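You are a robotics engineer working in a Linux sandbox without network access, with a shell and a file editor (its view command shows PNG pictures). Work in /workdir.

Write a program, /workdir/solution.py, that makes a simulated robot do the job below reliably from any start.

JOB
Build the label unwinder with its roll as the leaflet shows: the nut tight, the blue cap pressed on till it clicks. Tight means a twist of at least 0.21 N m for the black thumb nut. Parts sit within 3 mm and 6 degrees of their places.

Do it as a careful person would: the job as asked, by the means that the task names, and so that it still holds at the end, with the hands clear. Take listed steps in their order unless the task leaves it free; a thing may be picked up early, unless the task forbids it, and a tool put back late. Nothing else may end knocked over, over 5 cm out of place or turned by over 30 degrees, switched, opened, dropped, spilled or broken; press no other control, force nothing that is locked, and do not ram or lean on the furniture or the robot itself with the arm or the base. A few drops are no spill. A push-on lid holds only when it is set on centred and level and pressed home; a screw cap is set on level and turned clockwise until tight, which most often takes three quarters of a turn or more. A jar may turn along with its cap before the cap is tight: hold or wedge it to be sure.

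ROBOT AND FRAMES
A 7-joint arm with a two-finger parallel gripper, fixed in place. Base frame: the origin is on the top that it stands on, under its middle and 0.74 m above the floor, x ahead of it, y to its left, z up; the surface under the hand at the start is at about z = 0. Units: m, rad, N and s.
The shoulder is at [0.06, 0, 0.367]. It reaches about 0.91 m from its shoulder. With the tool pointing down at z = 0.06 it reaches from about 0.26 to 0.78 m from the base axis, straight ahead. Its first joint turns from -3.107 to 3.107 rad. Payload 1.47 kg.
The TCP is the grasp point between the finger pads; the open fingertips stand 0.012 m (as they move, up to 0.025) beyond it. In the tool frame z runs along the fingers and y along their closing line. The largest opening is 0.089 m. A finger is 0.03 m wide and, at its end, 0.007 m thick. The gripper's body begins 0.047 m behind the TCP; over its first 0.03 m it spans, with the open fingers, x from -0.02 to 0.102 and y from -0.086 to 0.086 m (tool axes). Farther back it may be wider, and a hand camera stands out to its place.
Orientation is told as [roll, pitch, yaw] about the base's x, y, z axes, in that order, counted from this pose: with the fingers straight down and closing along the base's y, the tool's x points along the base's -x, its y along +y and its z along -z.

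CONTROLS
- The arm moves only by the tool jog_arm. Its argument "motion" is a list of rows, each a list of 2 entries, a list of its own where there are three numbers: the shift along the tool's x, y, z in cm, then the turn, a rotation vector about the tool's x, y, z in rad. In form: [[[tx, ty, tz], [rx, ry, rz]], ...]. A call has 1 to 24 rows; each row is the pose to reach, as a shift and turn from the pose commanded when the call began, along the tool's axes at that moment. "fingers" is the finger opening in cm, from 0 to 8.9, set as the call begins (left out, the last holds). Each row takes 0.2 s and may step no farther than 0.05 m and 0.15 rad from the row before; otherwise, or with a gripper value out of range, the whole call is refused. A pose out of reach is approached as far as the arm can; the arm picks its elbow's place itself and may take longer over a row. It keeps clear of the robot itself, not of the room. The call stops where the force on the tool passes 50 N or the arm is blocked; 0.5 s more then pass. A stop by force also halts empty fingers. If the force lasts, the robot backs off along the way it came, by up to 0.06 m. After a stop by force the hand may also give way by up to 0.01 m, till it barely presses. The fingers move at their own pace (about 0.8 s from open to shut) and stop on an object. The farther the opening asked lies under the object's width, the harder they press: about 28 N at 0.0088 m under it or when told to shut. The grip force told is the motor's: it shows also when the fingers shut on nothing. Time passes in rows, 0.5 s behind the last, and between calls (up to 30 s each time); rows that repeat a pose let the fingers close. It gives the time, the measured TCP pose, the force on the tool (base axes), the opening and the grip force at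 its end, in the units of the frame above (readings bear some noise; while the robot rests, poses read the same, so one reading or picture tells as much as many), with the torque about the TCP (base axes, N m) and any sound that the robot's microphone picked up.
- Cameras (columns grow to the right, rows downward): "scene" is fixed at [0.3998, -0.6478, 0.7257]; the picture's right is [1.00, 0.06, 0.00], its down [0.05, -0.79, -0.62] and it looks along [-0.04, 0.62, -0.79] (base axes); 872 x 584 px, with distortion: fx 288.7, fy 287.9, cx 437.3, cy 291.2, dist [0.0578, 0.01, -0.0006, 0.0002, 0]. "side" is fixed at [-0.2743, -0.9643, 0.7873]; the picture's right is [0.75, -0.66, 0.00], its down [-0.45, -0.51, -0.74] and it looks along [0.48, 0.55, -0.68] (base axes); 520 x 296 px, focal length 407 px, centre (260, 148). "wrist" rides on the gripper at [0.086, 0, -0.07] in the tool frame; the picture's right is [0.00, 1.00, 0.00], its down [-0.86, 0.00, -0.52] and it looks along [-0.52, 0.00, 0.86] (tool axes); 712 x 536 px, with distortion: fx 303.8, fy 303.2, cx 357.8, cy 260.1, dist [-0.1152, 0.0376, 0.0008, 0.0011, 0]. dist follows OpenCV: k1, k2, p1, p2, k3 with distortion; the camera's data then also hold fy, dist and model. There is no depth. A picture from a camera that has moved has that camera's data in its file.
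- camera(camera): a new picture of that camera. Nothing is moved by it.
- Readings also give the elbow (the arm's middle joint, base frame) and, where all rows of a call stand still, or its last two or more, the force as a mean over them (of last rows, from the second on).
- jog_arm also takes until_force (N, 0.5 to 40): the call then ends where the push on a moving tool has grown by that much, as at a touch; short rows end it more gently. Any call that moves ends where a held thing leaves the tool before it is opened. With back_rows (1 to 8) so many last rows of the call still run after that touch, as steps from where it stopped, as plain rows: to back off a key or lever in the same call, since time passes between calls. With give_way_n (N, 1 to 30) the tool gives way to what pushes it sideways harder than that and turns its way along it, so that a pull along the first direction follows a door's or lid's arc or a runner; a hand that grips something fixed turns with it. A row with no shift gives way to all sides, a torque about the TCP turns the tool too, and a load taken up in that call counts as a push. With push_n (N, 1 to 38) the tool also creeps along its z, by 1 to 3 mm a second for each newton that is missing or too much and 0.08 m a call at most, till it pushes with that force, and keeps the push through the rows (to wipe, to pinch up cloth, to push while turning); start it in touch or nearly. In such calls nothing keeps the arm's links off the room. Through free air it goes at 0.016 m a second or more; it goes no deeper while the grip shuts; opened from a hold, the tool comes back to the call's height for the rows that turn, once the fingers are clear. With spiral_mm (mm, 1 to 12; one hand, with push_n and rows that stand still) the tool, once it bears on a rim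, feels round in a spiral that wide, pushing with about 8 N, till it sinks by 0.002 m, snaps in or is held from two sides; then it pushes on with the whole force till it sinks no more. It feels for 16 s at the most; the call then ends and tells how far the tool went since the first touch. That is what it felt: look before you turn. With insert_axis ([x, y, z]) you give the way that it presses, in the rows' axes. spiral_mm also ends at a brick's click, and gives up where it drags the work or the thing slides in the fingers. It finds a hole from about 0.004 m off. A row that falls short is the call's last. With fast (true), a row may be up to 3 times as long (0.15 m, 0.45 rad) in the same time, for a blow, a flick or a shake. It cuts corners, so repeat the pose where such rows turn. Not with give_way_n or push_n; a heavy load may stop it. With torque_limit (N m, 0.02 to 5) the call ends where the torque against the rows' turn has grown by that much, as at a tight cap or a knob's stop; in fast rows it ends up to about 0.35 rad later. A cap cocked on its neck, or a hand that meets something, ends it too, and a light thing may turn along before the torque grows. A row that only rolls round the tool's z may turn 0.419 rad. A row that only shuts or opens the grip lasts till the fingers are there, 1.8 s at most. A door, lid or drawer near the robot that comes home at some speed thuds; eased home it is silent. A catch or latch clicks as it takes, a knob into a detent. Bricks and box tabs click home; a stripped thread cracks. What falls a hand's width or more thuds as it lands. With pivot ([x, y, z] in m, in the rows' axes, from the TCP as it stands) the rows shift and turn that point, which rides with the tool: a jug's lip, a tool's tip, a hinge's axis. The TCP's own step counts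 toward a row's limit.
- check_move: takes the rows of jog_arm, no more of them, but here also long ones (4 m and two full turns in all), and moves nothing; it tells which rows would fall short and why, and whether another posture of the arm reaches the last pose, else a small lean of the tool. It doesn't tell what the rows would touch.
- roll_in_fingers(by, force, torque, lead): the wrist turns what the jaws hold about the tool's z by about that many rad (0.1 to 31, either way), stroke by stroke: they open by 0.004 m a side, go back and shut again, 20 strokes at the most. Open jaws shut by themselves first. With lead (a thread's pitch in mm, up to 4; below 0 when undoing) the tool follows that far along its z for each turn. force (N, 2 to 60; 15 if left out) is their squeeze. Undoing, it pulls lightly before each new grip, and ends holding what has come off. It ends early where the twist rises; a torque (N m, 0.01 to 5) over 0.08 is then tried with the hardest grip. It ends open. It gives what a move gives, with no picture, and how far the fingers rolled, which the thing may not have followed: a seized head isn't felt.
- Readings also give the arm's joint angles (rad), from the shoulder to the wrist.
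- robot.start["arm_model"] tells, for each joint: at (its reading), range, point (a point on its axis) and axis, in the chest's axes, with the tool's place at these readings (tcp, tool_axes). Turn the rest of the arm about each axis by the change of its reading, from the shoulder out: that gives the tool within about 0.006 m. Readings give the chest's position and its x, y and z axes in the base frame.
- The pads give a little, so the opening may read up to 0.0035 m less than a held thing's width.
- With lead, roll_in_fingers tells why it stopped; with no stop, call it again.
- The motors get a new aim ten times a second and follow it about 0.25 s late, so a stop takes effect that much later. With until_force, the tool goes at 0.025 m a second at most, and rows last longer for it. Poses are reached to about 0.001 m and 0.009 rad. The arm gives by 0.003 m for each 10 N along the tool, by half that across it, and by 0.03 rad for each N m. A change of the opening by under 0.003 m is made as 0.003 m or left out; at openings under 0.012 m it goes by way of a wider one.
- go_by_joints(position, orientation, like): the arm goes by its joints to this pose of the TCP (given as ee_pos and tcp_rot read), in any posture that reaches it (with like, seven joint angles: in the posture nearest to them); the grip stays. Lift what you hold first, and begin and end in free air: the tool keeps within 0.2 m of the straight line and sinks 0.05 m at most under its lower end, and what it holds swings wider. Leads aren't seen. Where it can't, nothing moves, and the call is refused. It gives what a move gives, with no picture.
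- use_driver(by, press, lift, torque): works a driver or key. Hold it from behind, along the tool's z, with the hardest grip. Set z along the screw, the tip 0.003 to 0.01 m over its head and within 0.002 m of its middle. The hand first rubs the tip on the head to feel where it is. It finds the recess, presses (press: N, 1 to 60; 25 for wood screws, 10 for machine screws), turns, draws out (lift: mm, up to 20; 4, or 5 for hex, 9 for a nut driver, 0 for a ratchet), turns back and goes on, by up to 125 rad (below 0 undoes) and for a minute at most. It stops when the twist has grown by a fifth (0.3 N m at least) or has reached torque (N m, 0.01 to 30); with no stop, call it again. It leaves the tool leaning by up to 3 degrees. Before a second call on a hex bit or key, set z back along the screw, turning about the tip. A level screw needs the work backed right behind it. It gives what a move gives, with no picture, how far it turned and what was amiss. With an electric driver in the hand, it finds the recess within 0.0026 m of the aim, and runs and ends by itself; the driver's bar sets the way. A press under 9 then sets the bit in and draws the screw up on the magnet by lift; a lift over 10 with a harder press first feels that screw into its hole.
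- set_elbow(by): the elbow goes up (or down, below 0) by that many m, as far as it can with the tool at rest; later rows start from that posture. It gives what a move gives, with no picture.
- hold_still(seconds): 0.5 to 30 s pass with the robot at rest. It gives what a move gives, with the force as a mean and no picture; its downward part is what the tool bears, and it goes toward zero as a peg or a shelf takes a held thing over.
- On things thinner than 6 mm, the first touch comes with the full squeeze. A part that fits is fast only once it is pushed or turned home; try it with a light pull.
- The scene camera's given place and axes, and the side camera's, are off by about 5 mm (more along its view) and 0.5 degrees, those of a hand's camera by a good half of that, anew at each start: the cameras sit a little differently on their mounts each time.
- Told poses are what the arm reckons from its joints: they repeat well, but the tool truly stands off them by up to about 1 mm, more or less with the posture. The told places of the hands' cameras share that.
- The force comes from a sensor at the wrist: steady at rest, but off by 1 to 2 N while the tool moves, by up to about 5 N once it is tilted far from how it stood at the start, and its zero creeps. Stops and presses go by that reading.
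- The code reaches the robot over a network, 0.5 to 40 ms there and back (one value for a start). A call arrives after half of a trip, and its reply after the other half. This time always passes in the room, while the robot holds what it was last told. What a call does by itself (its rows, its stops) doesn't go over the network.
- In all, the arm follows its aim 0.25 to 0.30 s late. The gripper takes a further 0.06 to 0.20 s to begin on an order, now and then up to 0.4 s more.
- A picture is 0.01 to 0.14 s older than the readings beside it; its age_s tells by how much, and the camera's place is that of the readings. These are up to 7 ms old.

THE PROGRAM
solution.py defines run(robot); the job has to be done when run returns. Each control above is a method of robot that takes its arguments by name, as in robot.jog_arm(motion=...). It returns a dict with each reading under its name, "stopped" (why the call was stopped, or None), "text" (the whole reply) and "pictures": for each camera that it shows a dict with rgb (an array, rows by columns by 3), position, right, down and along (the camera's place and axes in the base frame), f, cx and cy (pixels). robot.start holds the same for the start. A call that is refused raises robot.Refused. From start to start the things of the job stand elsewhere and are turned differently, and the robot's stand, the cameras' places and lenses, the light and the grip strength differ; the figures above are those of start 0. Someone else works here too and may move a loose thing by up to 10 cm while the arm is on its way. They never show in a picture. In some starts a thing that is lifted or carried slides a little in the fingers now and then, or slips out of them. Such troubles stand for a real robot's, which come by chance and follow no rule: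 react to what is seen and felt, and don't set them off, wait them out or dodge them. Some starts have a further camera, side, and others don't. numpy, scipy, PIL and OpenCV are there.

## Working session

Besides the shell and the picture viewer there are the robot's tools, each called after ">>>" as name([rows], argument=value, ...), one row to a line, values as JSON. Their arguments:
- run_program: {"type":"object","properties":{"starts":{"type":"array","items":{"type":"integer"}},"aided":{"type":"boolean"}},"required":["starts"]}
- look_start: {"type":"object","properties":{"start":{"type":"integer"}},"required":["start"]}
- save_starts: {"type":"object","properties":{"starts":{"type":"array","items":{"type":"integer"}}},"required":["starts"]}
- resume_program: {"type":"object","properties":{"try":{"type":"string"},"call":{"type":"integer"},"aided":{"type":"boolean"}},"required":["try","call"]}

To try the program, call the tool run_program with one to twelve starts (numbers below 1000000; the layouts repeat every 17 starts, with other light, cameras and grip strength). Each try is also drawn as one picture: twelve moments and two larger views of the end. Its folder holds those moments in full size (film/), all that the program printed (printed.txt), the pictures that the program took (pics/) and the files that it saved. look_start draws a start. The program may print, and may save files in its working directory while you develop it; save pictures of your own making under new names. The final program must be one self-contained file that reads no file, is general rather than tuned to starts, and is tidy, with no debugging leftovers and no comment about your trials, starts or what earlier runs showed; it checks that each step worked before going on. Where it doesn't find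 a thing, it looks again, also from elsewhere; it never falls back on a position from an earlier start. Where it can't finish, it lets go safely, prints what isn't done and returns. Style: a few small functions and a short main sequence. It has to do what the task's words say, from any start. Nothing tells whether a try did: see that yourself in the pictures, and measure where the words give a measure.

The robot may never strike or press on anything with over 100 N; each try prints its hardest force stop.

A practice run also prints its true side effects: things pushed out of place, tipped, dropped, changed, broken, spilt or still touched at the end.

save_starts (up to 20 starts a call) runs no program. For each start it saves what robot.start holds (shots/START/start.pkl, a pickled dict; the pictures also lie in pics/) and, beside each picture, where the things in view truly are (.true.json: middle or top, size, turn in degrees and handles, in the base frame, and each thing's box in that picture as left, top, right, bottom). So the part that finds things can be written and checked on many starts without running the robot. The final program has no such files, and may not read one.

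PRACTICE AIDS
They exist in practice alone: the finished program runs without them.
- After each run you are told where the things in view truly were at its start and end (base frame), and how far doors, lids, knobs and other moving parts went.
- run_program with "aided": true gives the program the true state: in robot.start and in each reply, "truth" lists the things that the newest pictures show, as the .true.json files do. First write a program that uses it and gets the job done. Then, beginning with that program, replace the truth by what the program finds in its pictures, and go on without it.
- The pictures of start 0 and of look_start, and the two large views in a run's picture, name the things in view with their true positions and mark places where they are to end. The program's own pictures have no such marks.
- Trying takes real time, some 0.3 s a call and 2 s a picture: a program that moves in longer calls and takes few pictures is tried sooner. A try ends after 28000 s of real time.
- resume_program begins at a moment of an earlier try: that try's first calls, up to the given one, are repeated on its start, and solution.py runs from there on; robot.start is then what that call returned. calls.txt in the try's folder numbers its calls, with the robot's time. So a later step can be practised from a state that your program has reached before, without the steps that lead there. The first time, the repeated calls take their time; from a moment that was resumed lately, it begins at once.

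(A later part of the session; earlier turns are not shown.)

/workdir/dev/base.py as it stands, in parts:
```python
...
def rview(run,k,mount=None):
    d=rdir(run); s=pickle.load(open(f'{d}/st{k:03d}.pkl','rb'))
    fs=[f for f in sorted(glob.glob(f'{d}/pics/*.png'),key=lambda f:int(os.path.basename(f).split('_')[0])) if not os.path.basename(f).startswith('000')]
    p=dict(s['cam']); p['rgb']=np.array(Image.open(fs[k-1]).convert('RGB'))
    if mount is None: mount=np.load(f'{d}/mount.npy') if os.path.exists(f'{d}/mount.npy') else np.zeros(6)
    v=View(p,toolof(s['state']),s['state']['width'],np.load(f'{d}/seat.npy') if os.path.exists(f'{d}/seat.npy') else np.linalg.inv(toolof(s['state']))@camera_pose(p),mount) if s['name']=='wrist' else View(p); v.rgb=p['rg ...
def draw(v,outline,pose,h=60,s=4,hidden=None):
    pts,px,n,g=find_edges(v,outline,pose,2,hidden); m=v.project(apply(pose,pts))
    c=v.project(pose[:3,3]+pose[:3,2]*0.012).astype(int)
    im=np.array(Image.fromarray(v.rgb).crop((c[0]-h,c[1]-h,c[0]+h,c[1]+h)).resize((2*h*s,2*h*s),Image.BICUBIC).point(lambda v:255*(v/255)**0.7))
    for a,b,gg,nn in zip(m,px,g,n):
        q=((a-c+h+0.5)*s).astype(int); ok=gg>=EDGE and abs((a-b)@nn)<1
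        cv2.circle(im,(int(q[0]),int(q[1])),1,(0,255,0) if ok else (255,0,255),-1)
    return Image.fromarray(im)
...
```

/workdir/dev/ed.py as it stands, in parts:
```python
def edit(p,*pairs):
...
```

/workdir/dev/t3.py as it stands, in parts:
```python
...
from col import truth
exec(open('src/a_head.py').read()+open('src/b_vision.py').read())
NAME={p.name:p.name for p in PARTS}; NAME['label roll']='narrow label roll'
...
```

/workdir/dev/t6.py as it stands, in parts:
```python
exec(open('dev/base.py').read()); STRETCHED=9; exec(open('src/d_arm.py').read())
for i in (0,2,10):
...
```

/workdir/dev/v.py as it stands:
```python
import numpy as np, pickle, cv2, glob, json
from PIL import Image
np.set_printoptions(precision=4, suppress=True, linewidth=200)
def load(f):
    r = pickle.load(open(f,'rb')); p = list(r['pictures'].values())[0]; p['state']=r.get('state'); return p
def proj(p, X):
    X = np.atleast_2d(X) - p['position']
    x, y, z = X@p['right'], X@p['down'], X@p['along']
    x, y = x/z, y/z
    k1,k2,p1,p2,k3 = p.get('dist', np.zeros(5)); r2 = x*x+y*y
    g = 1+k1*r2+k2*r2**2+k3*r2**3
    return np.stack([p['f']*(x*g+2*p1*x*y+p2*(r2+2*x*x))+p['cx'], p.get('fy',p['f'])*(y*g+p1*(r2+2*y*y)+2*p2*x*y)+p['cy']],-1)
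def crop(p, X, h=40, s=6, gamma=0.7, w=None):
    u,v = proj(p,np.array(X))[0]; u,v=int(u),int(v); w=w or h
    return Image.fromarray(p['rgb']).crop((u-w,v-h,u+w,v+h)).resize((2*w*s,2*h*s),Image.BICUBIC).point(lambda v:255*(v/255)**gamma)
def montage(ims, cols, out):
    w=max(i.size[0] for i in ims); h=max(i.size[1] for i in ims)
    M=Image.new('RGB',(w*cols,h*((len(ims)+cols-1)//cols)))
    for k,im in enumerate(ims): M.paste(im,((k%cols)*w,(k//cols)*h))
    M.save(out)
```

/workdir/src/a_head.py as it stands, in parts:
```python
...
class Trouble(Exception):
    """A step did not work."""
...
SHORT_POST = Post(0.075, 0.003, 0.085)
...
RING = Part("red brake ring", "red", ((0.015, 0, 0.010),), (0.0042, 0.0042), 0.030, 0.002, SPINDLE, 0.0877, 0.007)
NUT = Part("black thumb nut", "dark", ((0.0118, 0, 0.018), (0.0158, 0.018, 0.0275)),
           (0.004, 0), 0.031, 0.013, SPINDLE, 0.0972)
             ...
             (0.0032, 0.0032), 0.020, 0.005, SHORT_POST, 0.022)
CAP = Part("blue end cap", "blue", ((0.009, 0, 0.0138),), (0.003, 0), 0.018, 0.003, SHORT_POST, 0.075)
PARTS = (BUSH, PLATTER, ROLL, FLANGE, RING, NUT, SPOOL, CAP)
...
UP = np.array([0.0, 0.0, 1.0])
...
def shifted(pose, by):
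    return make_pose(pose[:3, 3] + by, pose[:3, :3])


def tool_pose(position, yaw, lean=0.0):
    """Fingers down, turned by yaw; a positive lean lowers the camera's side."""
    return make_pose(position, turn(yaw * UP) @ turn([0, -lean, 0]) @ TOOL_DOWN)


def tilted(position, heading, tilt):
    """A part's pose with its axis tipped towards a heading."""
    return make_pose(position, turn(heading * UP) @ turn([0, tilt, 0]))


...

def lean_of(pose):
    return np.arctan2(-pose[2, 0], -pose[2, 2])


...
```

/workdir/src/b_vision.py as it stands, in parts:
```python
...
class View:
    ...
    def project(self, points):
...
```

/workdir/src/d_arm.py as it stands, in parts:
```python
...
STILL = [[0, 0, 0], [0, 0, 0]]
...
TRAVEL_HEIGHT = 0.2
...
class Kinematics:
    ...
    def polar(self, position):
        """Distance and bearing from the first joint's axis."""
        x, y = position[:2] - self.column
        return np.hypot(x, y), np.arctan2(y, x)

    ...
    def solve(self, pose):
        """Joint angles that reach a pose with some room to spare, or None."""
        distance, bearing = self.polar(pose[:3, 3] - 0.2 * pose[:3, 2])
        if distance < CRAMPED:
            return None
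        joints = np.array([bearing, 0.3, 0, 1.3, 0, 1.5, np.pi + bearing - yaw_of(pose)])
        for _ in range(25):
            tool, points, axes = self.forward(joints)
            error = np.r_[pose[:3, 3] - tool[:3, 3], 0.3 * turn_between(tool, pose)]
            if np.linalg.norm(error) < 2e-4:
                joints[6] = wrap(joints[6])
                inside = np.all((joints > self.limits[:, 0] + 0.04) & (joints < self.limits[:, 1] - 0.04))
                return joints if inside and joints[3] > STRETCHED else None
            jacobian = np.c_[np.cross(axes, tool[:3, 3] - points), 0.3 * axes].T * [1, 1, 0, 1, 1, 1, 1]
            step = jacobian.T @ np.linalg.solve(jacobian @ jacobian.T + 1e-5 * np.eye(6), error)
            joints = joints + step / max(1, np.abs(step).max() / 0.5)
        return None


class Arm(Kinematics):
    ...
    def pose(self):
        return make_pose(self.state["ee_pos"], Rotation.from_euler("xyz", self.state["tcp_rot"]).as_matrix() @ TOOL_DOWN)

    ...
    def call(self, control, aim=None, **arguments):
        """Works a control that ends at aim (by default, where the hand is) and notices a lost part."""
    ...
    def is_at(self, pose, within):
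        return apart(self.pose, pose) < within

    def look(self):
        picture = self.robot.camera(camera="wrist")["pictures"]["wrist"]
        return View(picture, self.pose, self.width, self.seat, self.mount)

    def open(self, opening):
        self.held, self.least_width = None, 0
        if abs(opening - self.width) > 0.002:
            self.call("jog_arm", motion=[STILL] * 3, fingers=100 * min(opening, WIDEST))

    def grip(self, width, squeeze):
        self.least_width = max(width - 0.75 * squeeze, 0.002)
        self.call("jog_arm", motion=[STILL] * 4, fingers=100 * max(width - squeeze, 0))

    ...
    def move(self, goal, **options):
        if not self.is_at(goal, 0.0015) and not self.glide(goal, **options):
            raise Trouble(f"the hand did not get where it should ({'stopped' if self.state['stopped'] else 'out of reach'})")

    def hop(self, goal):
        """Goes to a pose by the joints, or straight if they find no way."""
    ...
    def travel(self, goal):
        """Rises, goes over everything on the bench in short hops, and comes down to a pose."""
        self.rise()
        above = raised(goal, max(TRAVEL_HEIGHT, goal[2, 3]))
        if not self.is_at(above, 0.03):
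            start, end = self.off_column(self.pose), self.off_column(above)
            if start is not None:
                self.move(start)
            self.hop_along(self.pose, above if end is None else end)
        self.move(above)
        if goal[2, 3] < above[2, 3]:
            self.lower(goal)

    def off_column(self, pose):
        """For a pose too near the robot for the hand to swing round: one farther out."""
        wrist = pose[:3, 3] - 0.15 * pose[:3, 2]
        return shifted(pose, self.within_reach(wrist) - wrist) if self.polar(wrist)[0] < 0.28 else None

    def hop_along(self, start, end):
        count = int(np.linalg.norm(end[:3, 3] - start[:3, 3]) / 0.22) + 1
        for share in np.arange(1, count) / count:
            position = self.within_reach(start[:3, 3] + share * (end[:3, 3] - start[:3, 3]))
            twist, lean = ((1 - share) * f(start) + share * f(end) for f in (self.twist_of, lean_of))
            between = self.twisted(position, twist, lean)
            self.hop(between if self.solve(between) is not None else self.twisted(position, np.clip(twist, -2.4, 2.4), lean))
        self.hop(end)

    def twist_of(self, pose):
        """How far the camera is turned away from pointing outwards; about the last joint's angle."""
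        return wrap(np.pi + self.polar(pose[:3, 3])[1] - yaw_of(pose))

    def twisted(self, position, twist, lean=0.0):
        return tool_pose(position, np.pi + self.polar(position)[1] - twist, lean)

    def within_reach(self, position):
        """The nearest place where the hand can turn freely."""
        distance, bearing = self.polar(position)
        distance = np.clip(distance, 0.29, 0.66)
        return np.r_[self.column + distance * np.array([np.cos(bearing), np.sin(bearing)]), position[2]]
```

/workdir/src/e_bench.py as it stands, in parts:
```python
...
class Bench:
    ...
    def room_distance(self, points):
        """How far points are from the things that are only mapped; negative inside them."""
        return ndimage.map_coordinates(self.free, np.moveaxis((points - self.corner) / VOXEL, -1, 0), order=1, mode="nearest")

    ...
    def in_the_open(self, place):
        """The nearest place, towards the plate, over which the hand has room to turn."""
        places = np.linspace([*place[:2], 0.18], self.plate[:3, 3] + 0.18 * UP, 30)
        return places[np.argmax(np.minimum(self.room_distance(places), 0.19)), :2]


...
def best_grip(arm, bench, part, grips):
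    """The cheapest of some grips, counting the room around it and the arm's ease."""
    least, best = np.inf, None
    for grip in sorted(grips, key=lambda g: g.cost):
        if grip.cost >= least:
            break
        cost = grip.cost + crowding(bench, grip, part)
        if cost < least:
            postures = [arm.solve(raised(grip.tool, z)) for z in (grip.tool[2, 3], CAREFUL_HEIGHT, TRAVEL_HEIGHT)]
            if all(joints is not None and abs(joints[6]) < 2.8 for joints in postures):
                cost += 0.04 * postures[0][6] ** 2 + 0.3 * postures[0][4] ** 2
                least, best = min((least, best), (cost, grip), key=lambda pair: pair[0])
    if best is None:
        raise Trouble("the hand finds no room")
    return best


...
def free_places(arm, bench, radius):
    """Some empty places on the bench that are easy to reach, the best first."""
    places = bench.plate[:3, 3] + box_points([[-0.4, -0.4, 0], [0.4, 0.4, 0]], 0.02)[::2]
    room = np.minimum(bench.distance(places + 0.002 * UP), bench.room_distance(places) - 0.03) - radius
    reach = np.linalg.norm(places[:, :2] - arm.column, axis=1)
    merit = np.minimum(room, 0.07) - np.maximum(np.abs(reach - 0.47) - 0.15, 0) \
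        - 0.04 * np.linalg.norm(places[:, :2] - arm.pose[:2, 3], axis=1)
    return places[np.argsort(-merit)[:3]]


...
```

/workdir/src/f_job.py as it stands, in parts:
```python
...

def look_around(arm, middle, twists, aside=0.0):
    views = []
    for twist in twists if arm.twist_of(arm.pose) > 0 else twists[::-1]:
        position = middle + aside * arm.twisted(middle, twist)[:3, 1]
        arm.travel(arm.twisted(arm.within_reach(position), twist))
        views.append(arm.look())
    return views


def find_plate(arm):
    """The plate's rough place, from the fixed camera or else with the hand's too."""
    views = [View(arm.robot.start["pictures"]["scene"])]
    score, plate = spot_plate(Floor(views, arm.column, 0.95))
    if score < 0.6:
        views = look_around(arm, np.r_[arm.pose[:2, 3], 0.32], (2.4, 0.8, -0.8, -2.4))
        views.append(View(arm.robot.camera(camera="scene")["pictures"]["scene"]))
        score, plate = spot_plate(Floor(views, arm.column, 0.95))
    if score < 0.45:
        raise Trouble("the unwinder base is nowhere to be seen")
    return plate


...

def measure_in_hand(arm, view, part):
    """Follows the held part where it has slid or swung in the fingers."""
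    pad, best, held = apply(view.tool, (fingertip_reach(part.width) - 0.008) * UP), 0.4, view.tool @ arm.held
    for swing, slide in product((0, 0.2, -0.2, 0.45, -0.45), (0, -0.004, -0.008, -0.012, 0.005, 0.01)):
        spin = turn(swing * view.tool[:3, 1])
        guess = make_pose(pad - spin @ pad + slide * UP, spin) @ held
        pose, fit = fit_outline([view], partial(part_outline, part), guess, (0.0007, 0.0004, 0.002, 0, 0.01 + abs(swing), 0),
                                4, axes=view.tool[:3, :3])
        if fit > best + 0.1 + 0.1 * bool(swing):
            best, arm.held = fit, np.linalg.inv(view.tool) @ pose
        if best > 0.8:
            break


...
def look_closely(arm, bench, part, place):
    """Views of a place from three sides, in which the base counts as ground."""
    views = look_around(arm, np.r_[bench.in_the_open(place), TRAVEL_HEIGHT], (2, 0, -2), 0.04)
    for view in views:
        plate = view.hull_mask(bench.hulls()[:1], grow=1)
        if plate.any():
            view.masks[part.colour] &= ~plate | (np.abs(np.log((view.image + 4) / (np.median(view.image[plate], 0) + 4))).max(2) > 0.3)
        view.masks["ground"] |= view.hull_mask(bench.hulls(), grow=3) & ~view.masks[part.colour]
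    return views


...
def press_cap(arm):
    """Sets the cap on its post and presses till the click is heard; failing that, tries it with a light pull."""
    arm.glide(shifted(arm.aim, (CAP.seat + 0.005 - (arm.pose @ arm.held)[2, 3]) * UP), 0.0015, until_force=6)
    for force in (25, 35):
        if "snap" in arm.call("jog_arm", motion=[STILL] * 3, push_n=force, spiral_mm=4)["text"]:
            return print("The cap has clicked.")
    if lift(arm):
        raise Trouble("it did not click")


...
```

View /tmp/a.png

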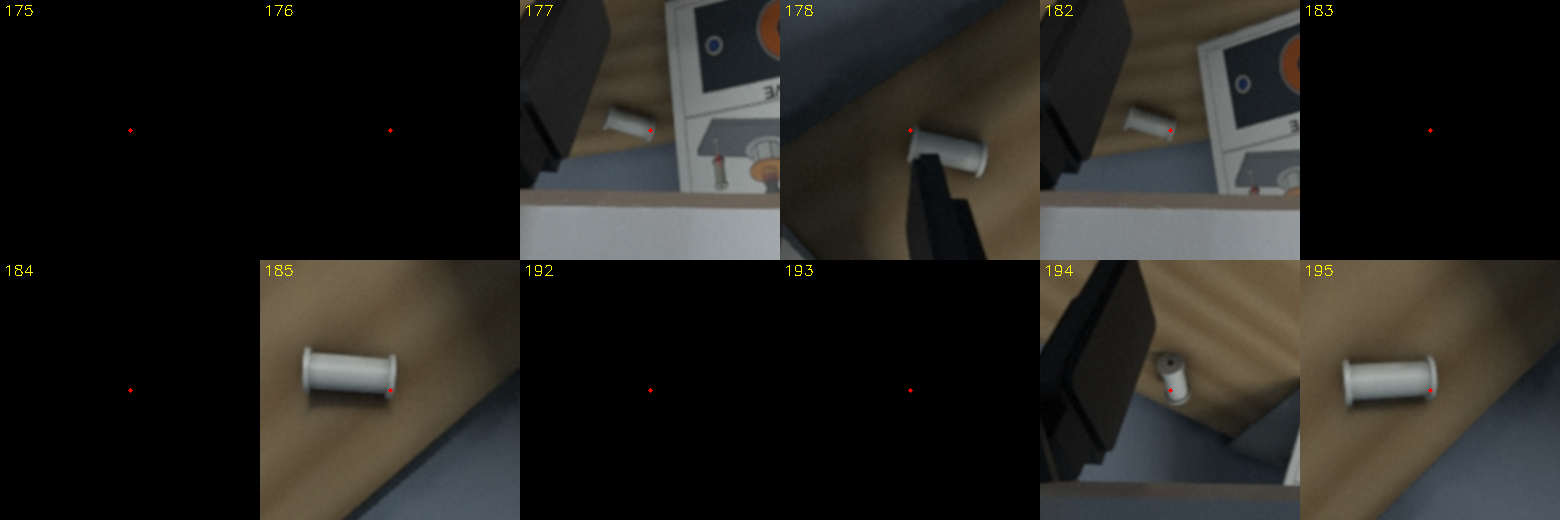

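```bash
cd /workdir; W=200 ./lk 018_start19 | awk '/DROP blue/{f=1} f' | head -16; echo; ./lk 018_start7 | awk '/DROP black/{f=1} f' | head -24;  echo; ./lk 018_start7 | awk '/DROP blue/{f=1} f' | grep -v "{m: [0-9]*} " | head -48
```

```text
DROP blue end cap lean -1.01 at [0.4489,0.1254,0.1098]
Trouble with the blue end cap: dropped.
 #400 {m: 5} p=[0.4177,0.1641,0.1999] r=[0.003,1.013,2.25] w=0.0888 [hardest press of base,trunk or arm so far: 43 N]
 #401 go_by {} p=[0.3779,0.1634,0.2003] r=[0.0,0.0,1.619] w=0.0888 [hardest press of base,trunk or arm so far: 43 N]
 #403 go_by {} p=[0.4345,0.128,0.2002] r=[0.001,-0.003,-2.817] w=0.0888 [hardest press of base,trunk or arm so far: 43 N]
 #405 go_by {} p=[0.4438,0.1946,0.2002] r=[0.0,0.0,-0.675] w=0.0888 [hardest press of base,trunk or arm so far: 43 N]
 measure_anyhow blue end cap [468.8 144.6 22.6] tilt 87.8 yaw -168.2 mid [0.4649 0.1389 0.0228] 
 #407 go_by {} p=[0.4628,0.1355,0.2] r=[-0.002,0.042,-2.189] w=0.0888 [hardest press of base,trunk or arm so far: 43 N]
 #408 {m: 3,fingers: 3.5999} p=[0.4627,0.1353,0.2001] r=[-0.002,0.042,-2.187] w=0.0359 [hardest press of base,trunk or arm so far: 43 N]
 #410 {m: 4} p=[0.4634,0.1367,0.1251] r=[-0.002,0.042,-2.187] w=0.0359 [hardest press of base,trunk or arm so far: 43 N]
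 #411 {m: 8,uf: 8} p=[0.4638,0.1375,0.0855] r=[-0.002,0.042,-2.187] w=0.0359 [hardest press of base,trunk or arm so far: 43 N]
 #413 {m: 9,uf: 8} p=[0.4652,0.1383,0.0453] r=[-0.002,0.042,-2.188] w=0.0359 [hardest press of base,trunk or arm so far: 43 N]
 #414 {m: 4,fingers: 0.7999} p=[0.4642,0.1378,0.0451] r=[-0.001,0.042,-2.187] w=0.0178 [hardest press of base,trunk or arm so far: 43 N]
 #415 {m: 2,uf: 7} p=[0.4646,0.1385,0.057] r=[-0.001,0.042,-2.187] w=0.0178 [hardest press of base,trunk or arm so far: 43 N]
 #416 {m: 6} p=[0.4624,0.135,0.2001] r=[-0.002,0.042,-2.189] w=0.0178 [hardest press of base,trunk or arm so far: 43 N]
 #418 go_by {} p=[0.4642,0.2364,0.2001] r=[0.002,-0.546,-2.613] w=0.0178 [hardest press of base,trunk or arm so far: 43 N]

DROP black thumb nut lean -0.73 at [0.463,-0.0396,0.0699]
Trouble with the black thumb nut: dropped.
 #210 {m: 6} p=[0.4189,-0.0153,0.2] r=[-0.004,0.729,2.616] Tz=0.25 w=0.0884 
 #211 {m: 1} p=[0.4346,-0.0133,0.1997] r=[-0.002,0.729,2.616] Tz=0.25 w=0.0884 
 measure_anyhow black thumb nut [417.2 -53. 27.6] tilt 179.7 yaw 178.7 mid [ 0.4172 -0.0531 0.0138] 
 #219 {m: 3,fingers: 4.9} p=[0.4624,-0.0663,0.2001] r=[-0.002,-0.552,2.852] w=0.0484 
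 #221 {m: 4} p=[0.4417,-0.0595,0.1252] r=[-0.002,-0.554,2.854] w=0.0484 
 #222 {m: 11,uf: 8} p=[0.4271,-0.0546,0.073] r=[-0.002,-0.554,2.854] w=0.0484 
Trouble with the black thumb nut: it is not where it was seen.
 #224 {m: 3,fingers: 6.64} p=[0.4275,-0.0556,0.073] r=[-0.002,-0.554,2.854] w=0.0664 
 #225 {m: 6} p=[0.4608,-0.0653,0.2004] r=[0.0,-0.552,2.852] w=0.0664 
 measure_anyhow black thumb nut [417.3 -53.2 27.6] tilt 179.8 yaw 179.8 mid [ 0.4172 -0.0532 0.0138] 
 #234 {m: 3,fingers: 4.9} p=[0.4639,-0.0608,0.1999] r=[0.0,-0.55,2.99] w=0.0497 
 #236 {m: 4} p=[0.4414,-0.056,0.1254] r=[0.0,-0.55,2.99] w=0.0497 
 #237 {m: 11,uf: 8} p=[0.4265,-0.0539,0.073] r=[0.0,-0.55,2.99] w=0.0497 
Trouble with the black thumb nut: it is not where it was seen.
 #239 {m: 3,fingers: 6.77} p=[0.4265,-0.054,0.073] r=[0.0,-0.55,2.99] w=0.0676 
 #240 {m: 6} p=[0.4621,-0.0594,0.2] r=[0.0,-0.55,2.99] w=0.0676 
 measure_anyhow black thumb nut [417.4 -53.1 27.6] tilt 179.8 yaw -180.0 mid [ 0.4173 -0.0531 0.0138] 
 #249 {m: 3,fingers: 4.9} p=[0.4637,-0.0641,0.2001] r=[0.002,-0.548,2.908] w=0.0497 
 #251 {m: 4} p=[0.4409,-0.0584,0.1258] r=[0.002,-0.548,2.908] w=0.0497 
 #252 {m: 11,uf: 8} p=[0.4266,-0.0543,0.0724] r=[0.002,-0.548,2.908] w=0.0497 
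Trouble with the black thumb nut: it is not where it was seen.
 #254 {m: 3,fingers: 6.77} p=[0.4271,-0.0551,0.0725] r=[0.002,-0.548,2.908] w=0.0676 

DROP blue end cap lean -1.18 at [0.5012,0.1184,0.1098]
Trouble with the blue end cap: dropped.
 measure_anyhow blue end cap [554.6 219.4 16.4] tilt 143.3 yaw 102.3 mid [0.5553 0.2153 0.0109] 
 #531 {m: 3,fingers: 3.5999} p=[0.5632,0.1676,0.2003] r=[-0.002,-0.55,1.737] w=0.036 
 #534 {m: 11,uf: 8} p=[0.5576,0.2034,0.073] r=[0.0,-0.55,1.728] w=0.036 
 #536 {m: 9,uf: 8} p=[0.5555,0.2162,0.0322] r=[0.002,-0.55,1.737] w=0.036 
 #537 {m: 4,fingers: 0.7999} p=[0.5555,0.2159,0.0331] r=[0.002,-0.55,1.737] w=0.0168 
 #538 {m: 3,uf: 7} p=[0.5555,0.2161,0.0447] r=[0.002,-0.55,1.737] w=0.0168 
 #541 go_by_joints {} [0.5742,0.2663,0.2] [-1.1102e-16,1.0800,1.9061] REFUSED it found no way there; nothing moved
 #544 {m: 17,uf: 8} p=[0.6038,0.1829,0.0522] r=[0.004,1.082,1.911] Tz=0.15 w=0.0168 
 #545 {m: 16,uf: 4} p=[0.6079,0.1689,0.0261] r=[0.004,1.082,1.911] Tz=0.18 w=0.0168 
 #546 {m: 3,fingers: 3.4799} p=[0.6079,0.1689,0.0261] r=[0.004,1.082,1.911] Tz=0.17 w=0.0352 
 measure_anyhow blue end cap [593. 90.5 2.1] tilt 13.2 yaw 2.3 mid [0.5916 0.091 0.0088] 
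 #562 {m: 3,fingers: 3.5999} p=[0.5693,0.1003,0.2001] r=[0.054,0.223,3.016] w=0.0364 
 #565 {m: 12,uf: 8} p=[0.5841,0.0943,0.0696] r=[0.054,0.222,2.992] w=0.0364 
Trouble with the blue end cap: it is not where it was seen.
 #567 {m: 3,fingers: 5.44} p=[0.584,0.0943,0.0695] r=[0.054,0.222,2.992] w=0.0543 
 measure_anyhow blue end cap [593.2 90.3 2.1] tilt 13.8 yaw 2.6 mid [0.5917 0.0911 0.0088] 
 #577 {m: 3,fingers: 3.5999} p=[0.5696,0.1037,0.2001] r=[0.019,0.241,2.711] w=0.036 
 #580 {m: 12,uf: 8} p=[0.5826,0.096,0.0698] r=[0.021,0.238,2.719] w=0.036 
 #582 {m: 9,uf: 8} p=[0.5875,0.094,0.0293] r=[0.021,0.239,2.718] w=0.036 
 #583 {m: 4,fingers: 0.7999} p=[0.5873,0.0939,0.0293] r=[0.021,0.239,2.714] w=0.0168 
 #584 {m: 2,uf: 7} p=[0.5875,0.094,0.0416] r=[0.019,0.239,2.714] w=0.0168 
 #589 {m: 5,uf: 8} p=[0.3542,0.2498,0.1345] r=[0.002,-0.002,-2.438] w=0.0168 
 #592 {m: 12,uf: 6} p=[0.3611,0.2566,0.1191] r=[0.0,-0.267,-2.438] w=0.0168 
 #593 {m: 3,push_n: 25,spiral_mm: 4} p=[0.3484,0.2486,0.1023] r=[0.009,-0.288,-2.456] w=0.0168 stopped in row 3: it sank and bears again,or 
 #594 {m: 3,push_n: 35,spiral_mm: 4} p=[0.3299,0.2307,0.0426] r=[0.036,-0.129,-2.525] w=0.0168 stopped in row 3: it sank and bears again,or 
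 #595 {m: 2,uf: 7} p=[0.3298,0.2316,0.0533] r=[0.037,-0.126,-2.523] w=0.0168 
Trouble with the blue end cap: it did not click.
 #596 {m: 2,uf: 7} p=[0.3303,0.2318,0.0656] r=[0.037,-0.126,-2.525] w=0.0168 
 #601 {m: 15,uf: 8} p=[0.4738,0.3593,0.0557] r=[-0.002,-0.401,-2.429] w=0.0168 
 #602 {m: 14,uf: 4} p=[0.4703,0.3556,0.0295] r=[-0.002,-0.401,-2.429] w=0.0168 
 #603 {m: 3,fingers: 3.4799} p=[0.4703,0.3556,0.0295] r=[-0.002,-0.401,-2.429] w=0.0345 
 #605 {m: 3,fingers: 5.2500} p=[0.4965,0.3778,0.1997] r=[-0.002,-0.401,-2.429] w=0.0524 
 measure_anyhow blue end cap [469.4 343.9 8.9] tilt 82.8 yaw 157.9 mid [0.465 0.3491 0.0098] 
 #614 {m: 3,fingers: 3.5999} p=[0.4434,0.3736,0.1996] r=[0.002,-0.402,-0.864] w=0.0356 
 #617 {m: 11,uf: 8} p=[0.4612,0.3533,0.0716] r=[-0.002,-0.401,-0.847] w=0.0356 
 #619 {m: 9,uf: 8} p=[0.4659,0.3466,0.0311] r=[-0.002,-0.401,-0.838] w=0.0356 
 #620 {m: 4,fingers: 0.7999} p=[0.4658,0.3466,0.0311] r=[-0.002,-0.401,-0.838] w=0.0175 
 #621 {m: 3,uf: 7} p=[0.4663,0.3465,0.0437] r=[-0.002,-0.401,-0.838] w=0.0175 
 #626 {m: 17,uf: 8} p=[0.4672,0.3468,0.0527] r=[-0.002,1.058,-0.572] Tz=-0.12 w=0.0175 
 #627 {m: 15,uf: 4} p=[0.4551,0.3543,0.0259] r=[-0.002,1.056,-0.574] w=0.0175 
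 #628 {m: 3,fingers: 3.5500} p=[0.4555,0.3543,0.0262] r=[-0.002,1.056,-0.574] w=0.0356 
 measure_anyhow blue end cap [439.8 372.6 0. ] yaw 0.0 mid [0.4398 0.3726 0.0069] 
 #644 {m: 3,fingers: 3.5999} p=[0.4399,0.3724,0.1999] r=[0.0,0.0,-2.365] w=0.036 
 #647 {m: 12,uf: 8} p=[0.4395,0.3727,0.0682] r=[0.0,0.0,-2.365] w=0.036 
 #649 {m: 9,uf: 8} p=[0.4392,0.3724,0.0283] r=[0.0,0.0,-2.365] w=0.036 
 #650 {m: 4,fingers: 0.7999} p=[0.4392,0.3724,0.0282] r=[0.0,0.0,-2.365] w=0.0175 
```

```bash
cd /workdir; ./lg 018_start19 | grep -B3 -m1 "hardest press" | cut -c1-260; grep -l "hardest press" runs/01[3-8]*/log.txt; W=330 ./lg 018_start19 418 423 | grep -v " fit" | sed 's/\[hardest.*//; s/F=\[[^]]*\]//'; ./lg 018_start7 220 223 | cut -c1-120; ./lg 018_start7 | grep "#535 \|#566 \|#618 \|#620 \|#539 \|#540 \|#622 \|#623 \|#648 " | cut -c1-30;  ./lg 018_start19 412 412 | head -1
```

```text
 #101 {m: 3} t=153.7 p=[0.2733,-0.2188,0.2008] r=[0.002,0.539,2.693] F=[0.4,-0.2,-1.1] w=0.057 g=18.8 
 #102 {m: 4} t=155.0 p=[0.2819,-0.2231,0.154] r=[0.005,0.536,2.7] F=[0.5,-0.4,-1.3] w=0.057 g=18.8 stopped in row 4: the arm was blocked (forearm on something outside); the commanded pose i [the forearm leant on somethin
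Trouble with the label roll: the hand did not get where it should (stopped).
 #103 {m: 3,until_force: 7} t=156.1 p=[0.2823,-0.2231,0.1654] r=[0.005,0.536,2.7] F=[0.4,-0.5,-1.4] w=0.057 g=17.7 [the forearm leant on something,up to 42 N,hardest press of base,trunk or arm so far: 43 N]
runs/018_start19/log.txt
 #418 go_by {} t=827.5 p=[0.4642,0.2364,0.2001] r=[0.002,-0.546,-2.613]  w=0.0178 g=18.1 
 #419 {m: 4} t=828.9 p=[0.4463,0.226,0.1256] r=[0.0,-0.55,-2.612]  w=0.0178 g=18.2 
 #420 {m: 15,until_force: 8} t=832.4 p=[0.429,0.2159,0.0561] r=[0.0,-0.551,-2.613]  w=0.0178 g=18.4 
 #421 {m: 14,until_force: 4} t=835.8 p=[0.4234,0.2127,0.0304] r=[0.0,-0.551,-2.613]  w=0.0178 g=17.7 
 #422 {m: 3,fingers: 3.58} t=837.3 p=[0.4234,0.2127,0.0303] r=[0.0,-0.551,-2.613]  w=0.0359 g=0.1 
 #423 {m: 8} t=839.4 p=[0.4635,0.2366,0.2004] r=[0.0,-0.551,-2.613]  w=0.0359 g=0.1 
 #220 pic 52 wrist
 fit black thumb nut [416.1 -52.1 27.6] tilt 179.7 yaw 178.7 d=[-1.2 0.9 0. ] q=1.00 
 fit black thumb nut [416.1 -52.1 27.6] tilt 179.7 yaw 178.7 d=[-1.2 0.9 0. ] q=1.00 
 #221 {m: 4} t=345.6 p=[0.4417,-0.0595,0.1252] r=[-0.002,-0.554,2.854] F=[1.5,-0.3,0.6] w=0.0484 g=0.0 
 #222 {m: 11,until_force: 8} t=348.4 p=[0.4271,-0.0546,0.073] r=[-0.002,-0.554,2.854] F=[1.3,-0.3,0.7] w=0.0484 g=0.2 
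 #223 pic 53 wrist
 fit black thumb nut [412.3 -51.5 27.6] tilt 179.7 yaw 178.6 d=[-3.7 0.6 0. ] q=0.43 
 fit black thumb nut [412.3 -51.5 27.6] tilt 179.7 yaw 178.6 d=[-3.7 0.6 0. ] q=0.46 
Trouble with the black thumb nut: it is not where it was seen.
 #535 pic 149 wrist
 #539 {m: 7} t=1005.2 p=[0.562
 #540 pic 150 wrist
 #566 pic 158 wrist
 #618 pic 170 wrist
 #620 {m: 4,fingers: 0.7999} t
 #622 {m: 7} t=1165.9 p=[0.444
 #623 pic 171 wrist
 #648 pic 179 wrist
 #412 pic 96 wrist
```

```bash
cd /workdir; ./lg 018_start19 97 102 | grep -v " fit" | cut -c1-120;  grep "#10[012] " runs/018_start19/log.txt | sed -E 's/.*(q=\[[^]]*\]).*/\1/'; cat > /tmp/a.py <<'E'
exec(open('dev/base.py').read())
a=Image.open('shots/19/pics/000_scene.png').convert('RGB') if os.path.exists('shots/19/pics/000_scene.png') else Image.open(glob.glob('runs/018_start19/pics/000*scene*png')[0])
ims=[]
def cr(run,k,P,part,h):
    v=rview(run,k); return draw(v,partial(part_outline,part),P,h=h,s=int(290/2/h)).resize((290,290))
ims.append(cr('018_start7',53,tilted([0.4165,-0.0525,0.0276],0,np.pi),NUT,72))
for run,k,c in (('018_start7',149,[0.5553,0.2153,0.0109]),('018_start7',158,[0.5916,0.091,0.0088]),('018_start7',170,[0.465,0.3491,0.0098]),('018_start19',96,[0.4649,0.1389,0.0228]),('018_start7',179,[0.4398,0.3726,0.0069])):
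    v=rview(run,k); c=v.project(np.array(c)).astype(int); h=40
    ims.append(Image.fromarray(v.rgb).crop((c[0]-h,c[1]-h,c[0]+h,c[1]+h)).resize((290,290),Image.BICUBIC))
W=Image.new('RGB',(872+870,584)); W.paste(a,(0,0))
for i,im in enumerate(ims): W.paste(im,(872+290*(i%3),290*(i//3)))
W.save('/tmp/a.png')
E
python3 /tmp/a.py
```

```text
 #97 {m: 7} t=147.4 p=[0.3929,-0.1023,0.2009] r=[0.001,-0.4,2.402] F=[0.1,-0.4,-0.6] w=0.057 g=19.1 
 #98 pic 26 wrist
 #99 go_by_joints {} [0.3070,-0.2626,0.2] [0.0,0.54,2.6900] REFUSED it found no way there; nothing moved
 #100 {m: 10} t=151.1 p=[0.3066,-0.2627,0.2004] r=[0.001,0.541,2.693] F=[0.3,-0.4,-1.1] w=0.057 g=18.4 
 #101 {m: 3} t=153.7 p=[0.2733,-0.2188,0.2008] r=[0.002,0.539,2.693] F=[0.4,-0.2,-1.1] w=0.057 g=18.8 
 #102 {m: 4} t=155.0 p=[0.2819,-0.2231,0.154] r=[0.005,0.536,2.7] F=[0.5,-0.4,-1.3] w=0.057 g=18.8 stopped in row 4: the
Trouble with the label roll: the hand did not get where it should (stopped).
q=[-0.8 -0.6]
q=[-1.2  0.3]
q=[-1.6  1. ]
```

View /tmp/a.png

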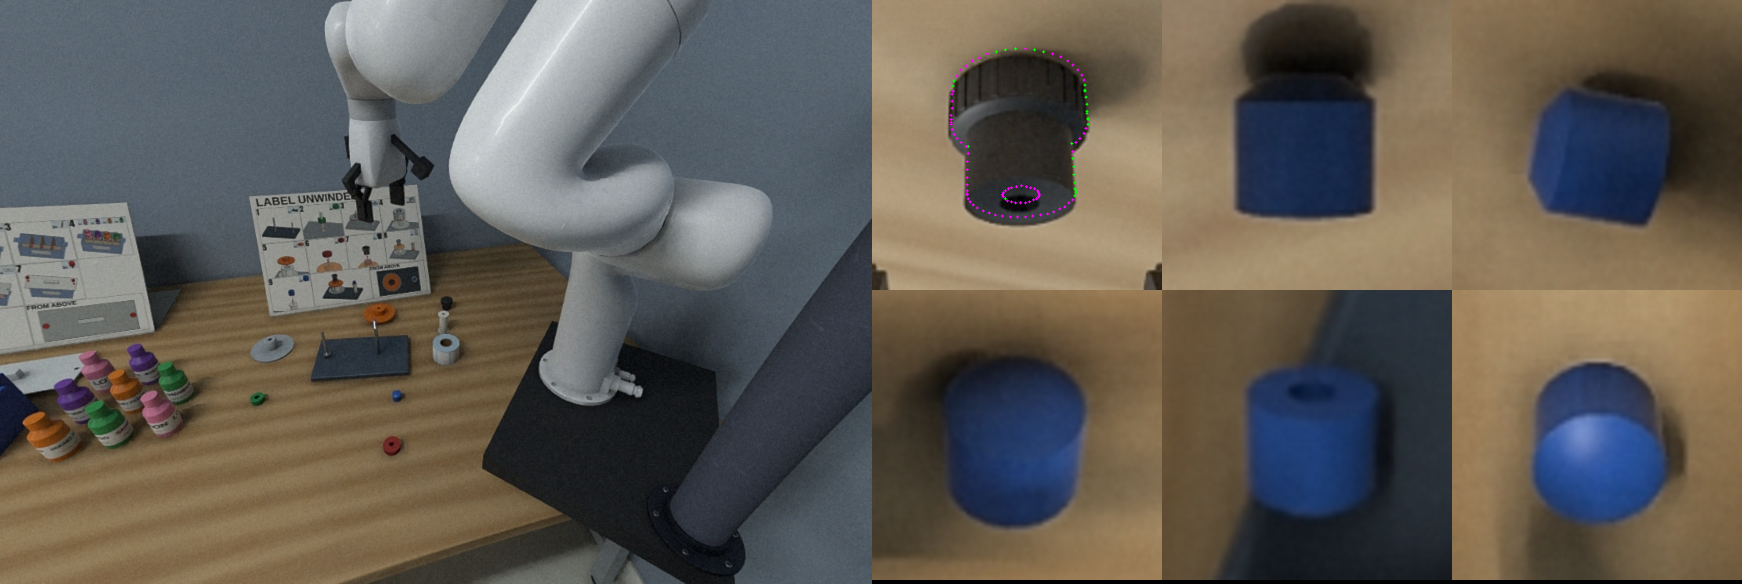

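```bash
cd /workdir; python3 - <<'E'
import json,glob
f=glob.glob('shots/5/**/*wrist*.true.json',recursive=True)+glob.glob('shots/5/**/*scene*.true.json',recursive=True)
d=json.load(open(f[-1])); d=d if isinstance(d,list) else d.get('things',d)
for t in d: print(t['name'],t.get('size'))
E
W=260 ./lk 018_start19 424 500 | sed -E 's/\[?hardest press.*//' | grep -v "uf: [0-9]} .*[0-9] *$\|fingers" | head -14;  ./lk 018_start5 | awk '/DROP blue/{f=1} f' | grep "anyhow\|Troub"
```

```text
unwinder base [0.2, 0.12, 0.11]
green bush [0.024, 0.024, 0.012]
grey platter [0.09, 0.09, 0.028]
narrow label roll [0.058, 0.058, 0.04]
orange flange [0.08, 0.08, 0.026]
red brake ring [0.03, 0.03, 0.01]
guide spool [0.026, 0.026, 0.052]
black thumb nut [0.031, 0.031, 0.029]
blue end cap [0.018, 0.018, 0.017]
green bottle [0.038, 0.038, 0.087]
pink bottle [0.038, 0.038, 0.087]
unwinder leaflet [0.42, 0.193, 0.265]
orange bottle [0.038, 0.038, 0.087]
purple bottle [0.038, 0.038, 0.087]
green bottle [0.038, 0.038, 0.087]
 #425 go_by {} p=[0.4246,0.2326,0.2] r=[0.002,0.0,1.71] w=0.0888 
 #427 go_by {} p=[0.4843,0.2025,0.1996] r=[0.003,0.0,-2.698] w=0.0888 
 #429 go_by {} p=[0.4871,0.2698,0.1995] r=[-0.002,-0.002,-0.576] w=0.0888 
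 measure_anyhow blue end cap [403.3 198.9 9.9] tilt 94.0 yaw -177.6 mid [0.4091 0.2026 0.0095] 
 #431 go_by {} p=[0.4513,0.2298,0.2003] r=[0.0,-0.553,-2.569] w=0.0888 
 #434 {m: 4} p=[0.4339,0.2183,0.1244] r=[0.0,-0.551,-2.578] w=0.0355 
 #440 {m: 7} p=[0.4489,0.2286,0.2] r=[0.0,-0.553,-2.568] w=0.0178 
 #442 go_by {} p=[0.4312,0.3555,0.2] r=[-0.004,1.079,1.582] Tz=0.1 w=0.0178 
 #443 {m: 4} p=[0.4324,0.3098,0.1251] r=[-0.002,1.079,1.582] Tz=0.14 w=0.0178 
 #447 {m: 9} p=[0.4312,0.3559,0.2] r=[-0.002,1.077,1.583] Tz=0.13 w=0.0352 
 #449 go_by {} p=[0.3966,0.3244,0.2002] r=[0.0,0.0,1.909] w=0.0888 
 #451 go_by {} p=[0.4619,0.3069,0.2002] r=[0.002,-0.002,-2.485] w=0.0888 
 #453 go_by {} p=[0.4505,0.3728,0.2003] r=[-0.001,-0.004,-0.382] w=0.0888 
 #455 go_by {} p=[0.4566,0.2605,0.2004] r=[0.0,0.0,-0.562] w=0.0888 
Trouble with the blue end cap: dropped.
 measure_anyhow blue end cap [ 242.9 -372.1 23. ] tilt 89.5 yaw 146.8 mid [ 0.2452 -0.3656 0.0231] 
Trouble with the blue end cap: the hand finds no room.
 measure_anyhow blue end cap [ 242.1 -372.7 24.6] tilt 96.8 yaw -102.5 mid [ 0.2444 -0.3662 0.0238] 
 measure_anyhow blue end cap [ 124.5 -362.8 8.9] tilt 83.4 yaw 36.8 mid [ 0.1313 -0.3614 0.0097] 
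 measure_anyhow blue end cap [ 132.8 -353.2 0. ] yaw 0.0 mid [ 0.1328 -0.3532 0.0069] 
```

```bash
cd /workdir; W=300 ./lk 018_start19 456 600 | sed -E 's/\[?hardest press.*//' | grep -B3 -A1 "anyhow\|Trouble" | cut -c1-210 | head -24;  ./lk 018_start19 456 600 | grep "anyhow\|Trouble"
```

```text
 #457 go_by {} p=[0.4551,0.193,0.1995] r=[-0.003,0.002,-2.69] w=0.0888 
 #459 go_by {} p=[0.3955,0.2223,0.2003] r=[-0.004,0.0,1.726] w=0.0888 
 measure_anyhow blue end cap [433.5 229.5 13.9] tilt 179.5 yaw -178.0 mid [0.4335 0.2295 0.007 ] 
 #461 go_by {} p=[0.463,0.2462,0.1999] r=[0.002,-0.405,-2.616] w=0.0888 
--
 #489 go_by {} p=[0.4031,0.2316,0.1997] r=[0.0,0.004,1.733] w=0.0888 
 #491 go_by {} p=[0.4637,0.2027,0.1996] r=[0.0,-0.002,-2.675] w=0.0888 
 #493 go_by {} p=[0.4648,0.2693,0.1997] r=[-0.001,-0.003,-0.555] w=0.0888 
 measure_anyhow blue end cap [443.8 230. 10.3] tilt 95.7 yaw -78.5 mid [0.4422 0.2367 0.0096] 
 #495 go_by {} p=[0.4304,0.2853,0.2002] r=[-0.004,-0.546,-1.33] w=0.0888 
--
 #520 go_by {} p=[0.3956,0.2764,0.2] r=[-0.002,0.0,1.833] w=0.0888 
 #522 go_by {} p=[0.4596,0.2537,0.2005] r=[0.003,-0.002,-2.576] w=0.0888 
 #524 go_by {} p=[0.4533,0.3211,0.1995] r=[0.0,-0.002,-0.456] w=0.0888 
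 measure_anyhow blue end cap [439.5 293. 9. ] tilt 87.6 yaw -157.4 mid [0.4361 0.287 0.0093] 
 #526 go_by {} p=[0.4328,0.2812,0.1997] r=[-0.002,-0.105,1.059] w=0.0888 
--
 #541 {m: 4} p=[0.5111,0.254,0.1993] r=[0.176,0.769,0.019] w=0.0178 [: row 1 (row 1: joint 7 at its end (1 is at the shoulder); short by 0.007 m and 0.087 rad),
 #542 {m: 4} p=[0.5096,0.2541,0.1993] r=[0.169,0.777,0.016] w=0.0178 [: row 1 (row 1: joint 7 at its end (1 is at the shoulder); short by 0.007 m and 0.087 rad),
 #543 {m: 4} p=[0.5088,0.2556,0.1993] r=[0.169,0.777,0.024] w=0.0178 [: row 1 (row 1: joint 7 at its end (1 is at the shoulder); short by 0.008 m and 0.087 rad),
Trouble with the blue end cap: the hand did not get where it should (out of reach).
 #544 {m: 2,uf: 7} p=[0.5082,0.2549,0.211] r=[0.169,0.777,0.023] w=0.0178 
--
 #567 {m: 4} p=[0.5248,0.2516,0.1159] r=[0.215,0.765,0.035] w=0.0888 [: row 1 (row 1: joint 7 at its end (1 is at the shoulder); short by 0.02 m and 0.0 rad),
 measure_anyhow blue end cap [433.5 229.5 13.9] tilt 179.5 yaw -178.0 mid [0.4335 0.2295 0.007 ] 
 measure_anyhow blue end cap [443.8 230. 10.3] tilt 95.7 yaw -78.5 mid [0.4422 0.2367 0.0096] 
 measure_anyhow blue end cap [439.5 293. 9. ] tilt 87.6 yaw -157.4 mid [0.4361 0.287 0.0093] 
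Trouble with the blue end cap: the hand did not get where it should (out of reach).
Trouble with the blue end cap: the hand did not get where it should (out of reach).
Trouble with the blue end cap: the hand did not get where it should (out of reach).
Trouble with the blue end cap: the hand did not get where it should (out of reach).
```

```bash
cd /workdir; for f in runs/01[5-8]*/log.txt; do grep -v "^ [a-z]\| pic " $f | grep -B1 REFUSED | sed -E 's/.*(p=\[[^]]*\] r=\[[^]]*\]).*(q=\[[^]]*\]).*/\1 \2/; s/([0-9]\.[0-9]{2})[0-9]+(e-[0-9]+)?/\1\2/g; s/.*go_by_joints \{\}/ -> /; s/REFUSED//; s/; nothing moved//' | grep -v '^--' | paste - - ; done | cut -c1-170 | head -30
```

```text
p=[0.34, -0.02, 0.20] r=[0.00, -0.00, 3.06] q=[-0.  0.]	 ->  [0.47, 0.00, 0.2] [-2.22e-16, 1.17, -2.75]  it found no way there
p=[0.44, 0.11, 0.20] r=[-0.00, 0.58, -2.66] q=[ 0.  -1.8]	 ->  [0.41, 0.22, 0.2] [0.0, -0.00, -2.57]  it found no way there
p=[0.29, -0.34, 0.19] r=[0.00, 1.10, 2.26] q=[ 0.6 -0.4]	 ->  [0.13, -0.31, 0.2] [1.11e-16, -0.00, 1.80]  it found no way there
p=[0.40, -0.53, 0.19] r=[0.00, -0.00, 2.15] q=[-0. -0.]	 ->  [0.39, -0.51, 0.2] [-2.22e-16, 1.28, 2.16]  it found no way there
p=[0.21, -0.23, 0.19] r=[0.00, -0.00, 1.56] q=[-0.   0.6]	 ->  [0.27, -0.33, 0.2] [2.22e-16, 0.82, 1.96]  it found no way there
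p=[0.41, 0.21, 0.20] r=[-0.00, 0.04, -1.55] q=[-0.  -1.1]	 ->  [0.38, 0.24, 0.2] [-2.22e-16, 0.87, -2.48]  it found no way there
p=[0.40, 0.16, 0.19] r=[0.0, 0.63, -2.70] q=[ 0. -0.]	 ->  [0.46, 0.05, 0.2] [0.0, -0.55, 2.75]  it found no way there
p=[0.32, 0.14, 0.20] r=[-0.00, -0.00, -2.64] q=[ 0. -0.]	 ->  [0.27, 0.20, 0.2] [0.0, 0.95, -0.86]  it found no way there
p=[0.39, -0.10, 0.20] r=[0.00, -0.4, 2.40] q=[-0.   0.3]	 ->  [0.30, -0.26, 0.2] [0.0, 0.54, 2.69]  it found no way there
p=[0.30, -0.26, 0.19] r=[0.00, 0.53, 2.69] q=[-0.7  1.1]	 ->  [0.27, -0.28, 0.2] [0.0, 0.54, -2.13]  it found no way there
p=[0.45, 0.24, 0.19] r=[0.00, -0.40, -2.61] q=[0. 0.]	 ->  [0.41, 0.21, 0.2] [0.0, 0.97, -2.60]  it found no way there
p=[0.43, 0.28, 0.19] r=[0.0, -0.10, 1.04] q=[-0.   2.7]	 ->  [0.53, 0.24, 0.2] [-2.77e-17, 0.97, -0.38]  it found no way there
p=[0.50, 0.25, 0.21] r=[0.16, 0.77, 0.02] q=[-1.6  3.1]	 ->  [0.41, 0.22, 0.2] [2.22e-16, 1.08, -2.59]  it found no way there
p=[0.21, -0.23, 0.20] r=[-0.00, 0.0, 1.56] q=[-0.   0.6]	 ->  [0.27, -0.40, 0.2] [0.0, 0.94, 2.77]  it found no way there
p=[0.47, -0.13, 0.20] r=[0.00, -0.00, -2.53] q=[ 0.  -0.9]	 ->  [0.45, -0.03, 0.2] [0.0, 0.73, 2.61]  it found no way there
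p=[0.44, -0.08, 0.20] r=[-0.00, -0.10, -1.61] q=[-0.1 -1.6]	 ->  [0.41, -0.07, 0.2] [0.0, 0.54, 2.93]  it found no way there
p=[0.56, 0.06, 0.20] r=[0.00, -0.00, -3.01] q=[0. 0.]	 ->  [0.50, 0.11, 0.2] [0.0, 1.18, -1.61]  it found no way there
p=[0.56, 0.17, 0.2] r=[0.00, -0.55, 1.73] q=[0.  1.1]	 ->  [0.57, 0.26, 0.2] [-1.11e-16, 1.08, 1.90]  it found no way there
```

```bash
cd /workdir; python3 - <<'E'
exec(open('dev/ed.py').read())
edit('src/a_head.py',
('((0.0118, 0, 0.018), (0.0158, 0.018, 0.0275)),','((0.0118, 0, 0.018), (0.0158, 0.018, 0.0275), (0.013, 0.0275, 0.029)),'),
('''((0.009, 0, 0.0138),), (0.003, 0), 0.018, 0.003, SHORT_POST, 0.075)''','''((0.009, 0, 0.0138), (0.007, 0.0138, 0.0168)),
           (0.003, 0), 0.018, 0.003, SHORT_POST, 0.075)'''),
('''def lean_of(pose):''','''def wrist_of(pose):
    return pose[:3, 3] - 0.2 * pose[:3, 2]


def lean_of(pose):'''))
edit('src/d_arm.py',
('self.polar(pose[:3, 3] - 0.2 * pose[:3, 2])','self.polar(wrist_of(pose))'),
(('            start, end = self.off_column','        self.move(above)'),'''            self.move(self.roomy(self.aim))
            self.hop_along(self.aim, self.roomy(above))
'''),
(('    def off_column','    def twist_of'),'''    def hop_along(self, start, end):
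        first, last = (np.r_[pose[:3, 3], self.twist_of(pose), lean_of(pose)] for pose in (start, end))
        change = last - first
        count = int(max(np.linalg.norm(change[:3]) / 0.22, abs(change[3]) / 2.8, abs(change[4]) / 0.36)) + 1
        for share in np.arange(1, count) / count:
            *position, twist, lean = first + share * change
            between = self.roomy(self.twisted(np.array(position), np.clip(twist, -2.5, 2.5), lean))
            if self.solve(between) is not None:
                self.hop(between)
        self.hop(end)

    def roomy(self, pose):
        """The nearest pose with the same axes from which the hand can swing round."""
        return shifted(pose, self.within_reach(wrist_of(pose)) - wrist_of(pose))

'''),
('distance = np.clip(distance, 0.29, 0.66)','distance = np.clip(distance, 0.28, 0.66)'))
edit('src/e_bench.py',
('''                cost += 0.04 * postures[0][6] ** 2 + 0.3 * postures[0][4] ** 2
''','''                cramped = max(0, 0.28 - arm.polar(wrist_of(grip.tool))[0])
                cost += 0.04 * postures[0][6] ** 2 + 0.3 * postures[0][4] ** 2 + 10 * cramped
'''),
(('    reach = np.linalg.norm(places','    return places[np.argsort'),'''    headroom = bench.room_distance(places + 0.18 * UP)
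    reach, way = (np.linalg.norm(places[:, :2] - origin, axis=1) for origin in (arm.column, arm.pose[:2, 3]))
    merit = np.minimum(room, 0.07) + 0.3 * np.minimum(headroom, 0.25) - np.maximum(np.abs(reach - 0.48) - 0.1, 0) - 0.04 * way
'''))
edit('src/f_job.py',
(('def look_around','def find_plate'),'''def look_around(arm, middle, twists, aside=0.0):
    views = []
    for twist in twists if arm.twist_of(arm.pose) > 0 else twists[::-1]:
        position = middle + aside * arm.twisted(middle, twist)[:3, 1]
        arm.travel(arm.twisted(arm.within_reach(position), twist))
        views.append(arm.look())
    return views


def look_towards(arm, middle, place):
    """Views from three poses round a middle, each facing a place."""
    twists, views = (2, 0, -2), []
    for twist in twists if arm.twist_of(arm.pose) > 0 else twists[::-1]:
        position = arm.within_reach(middle + 0.06 * arm.twisted(middle, twist)[:3, 0])
        facing = tool_pose(position, np.arctan2(place[1] - position[1], place[0] - position[0]))
        arm.travel(arm.twisted(position, np.clip(arm.twist_of(facing), -2.6, 2.6)))
        views.append(arm.look())
    return views


'''),
('look_around(arm, np.r_[bench.in_the_open(place), TRAVEL_HEIGHT], (2, 0, -2), 0.04)','look_towards(arm, np.r_[bench.in_the_open(place), TRAVEL_HEIGHT], place)'),
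('''        measure_in_hand(arm, view, part)
        if measure_plate''','''        measure_in_hand(arm, view, part)
        if arm.held[2, 2] > -0.99:
            raise Trouble("it has swung in the fingers")
        if measure_plate'''),
('''    for force in (25, 35):
        if "snap" in arm.call("jog_arm", motion=[STILL] * 3, push_n=force, spiral_mm=4)["text"]:
            return print("The cap has clicked.")
''','''    start = arm.pose
    for force in (25, 35):
        if "snap" in arm.call("jog_arm", motion=[STILL] * 3, push_n=force, spiral_mm=4)["text"]:
            return print("The cap has clicked.")
        if not arm.is_at(start, 0.016):
            raise Trouble("it has missed its post")
'''))
E
./mk drop 2 0.07 "BUSH, RING, NUT, CAP"
```

```text
1418 solution.py
```

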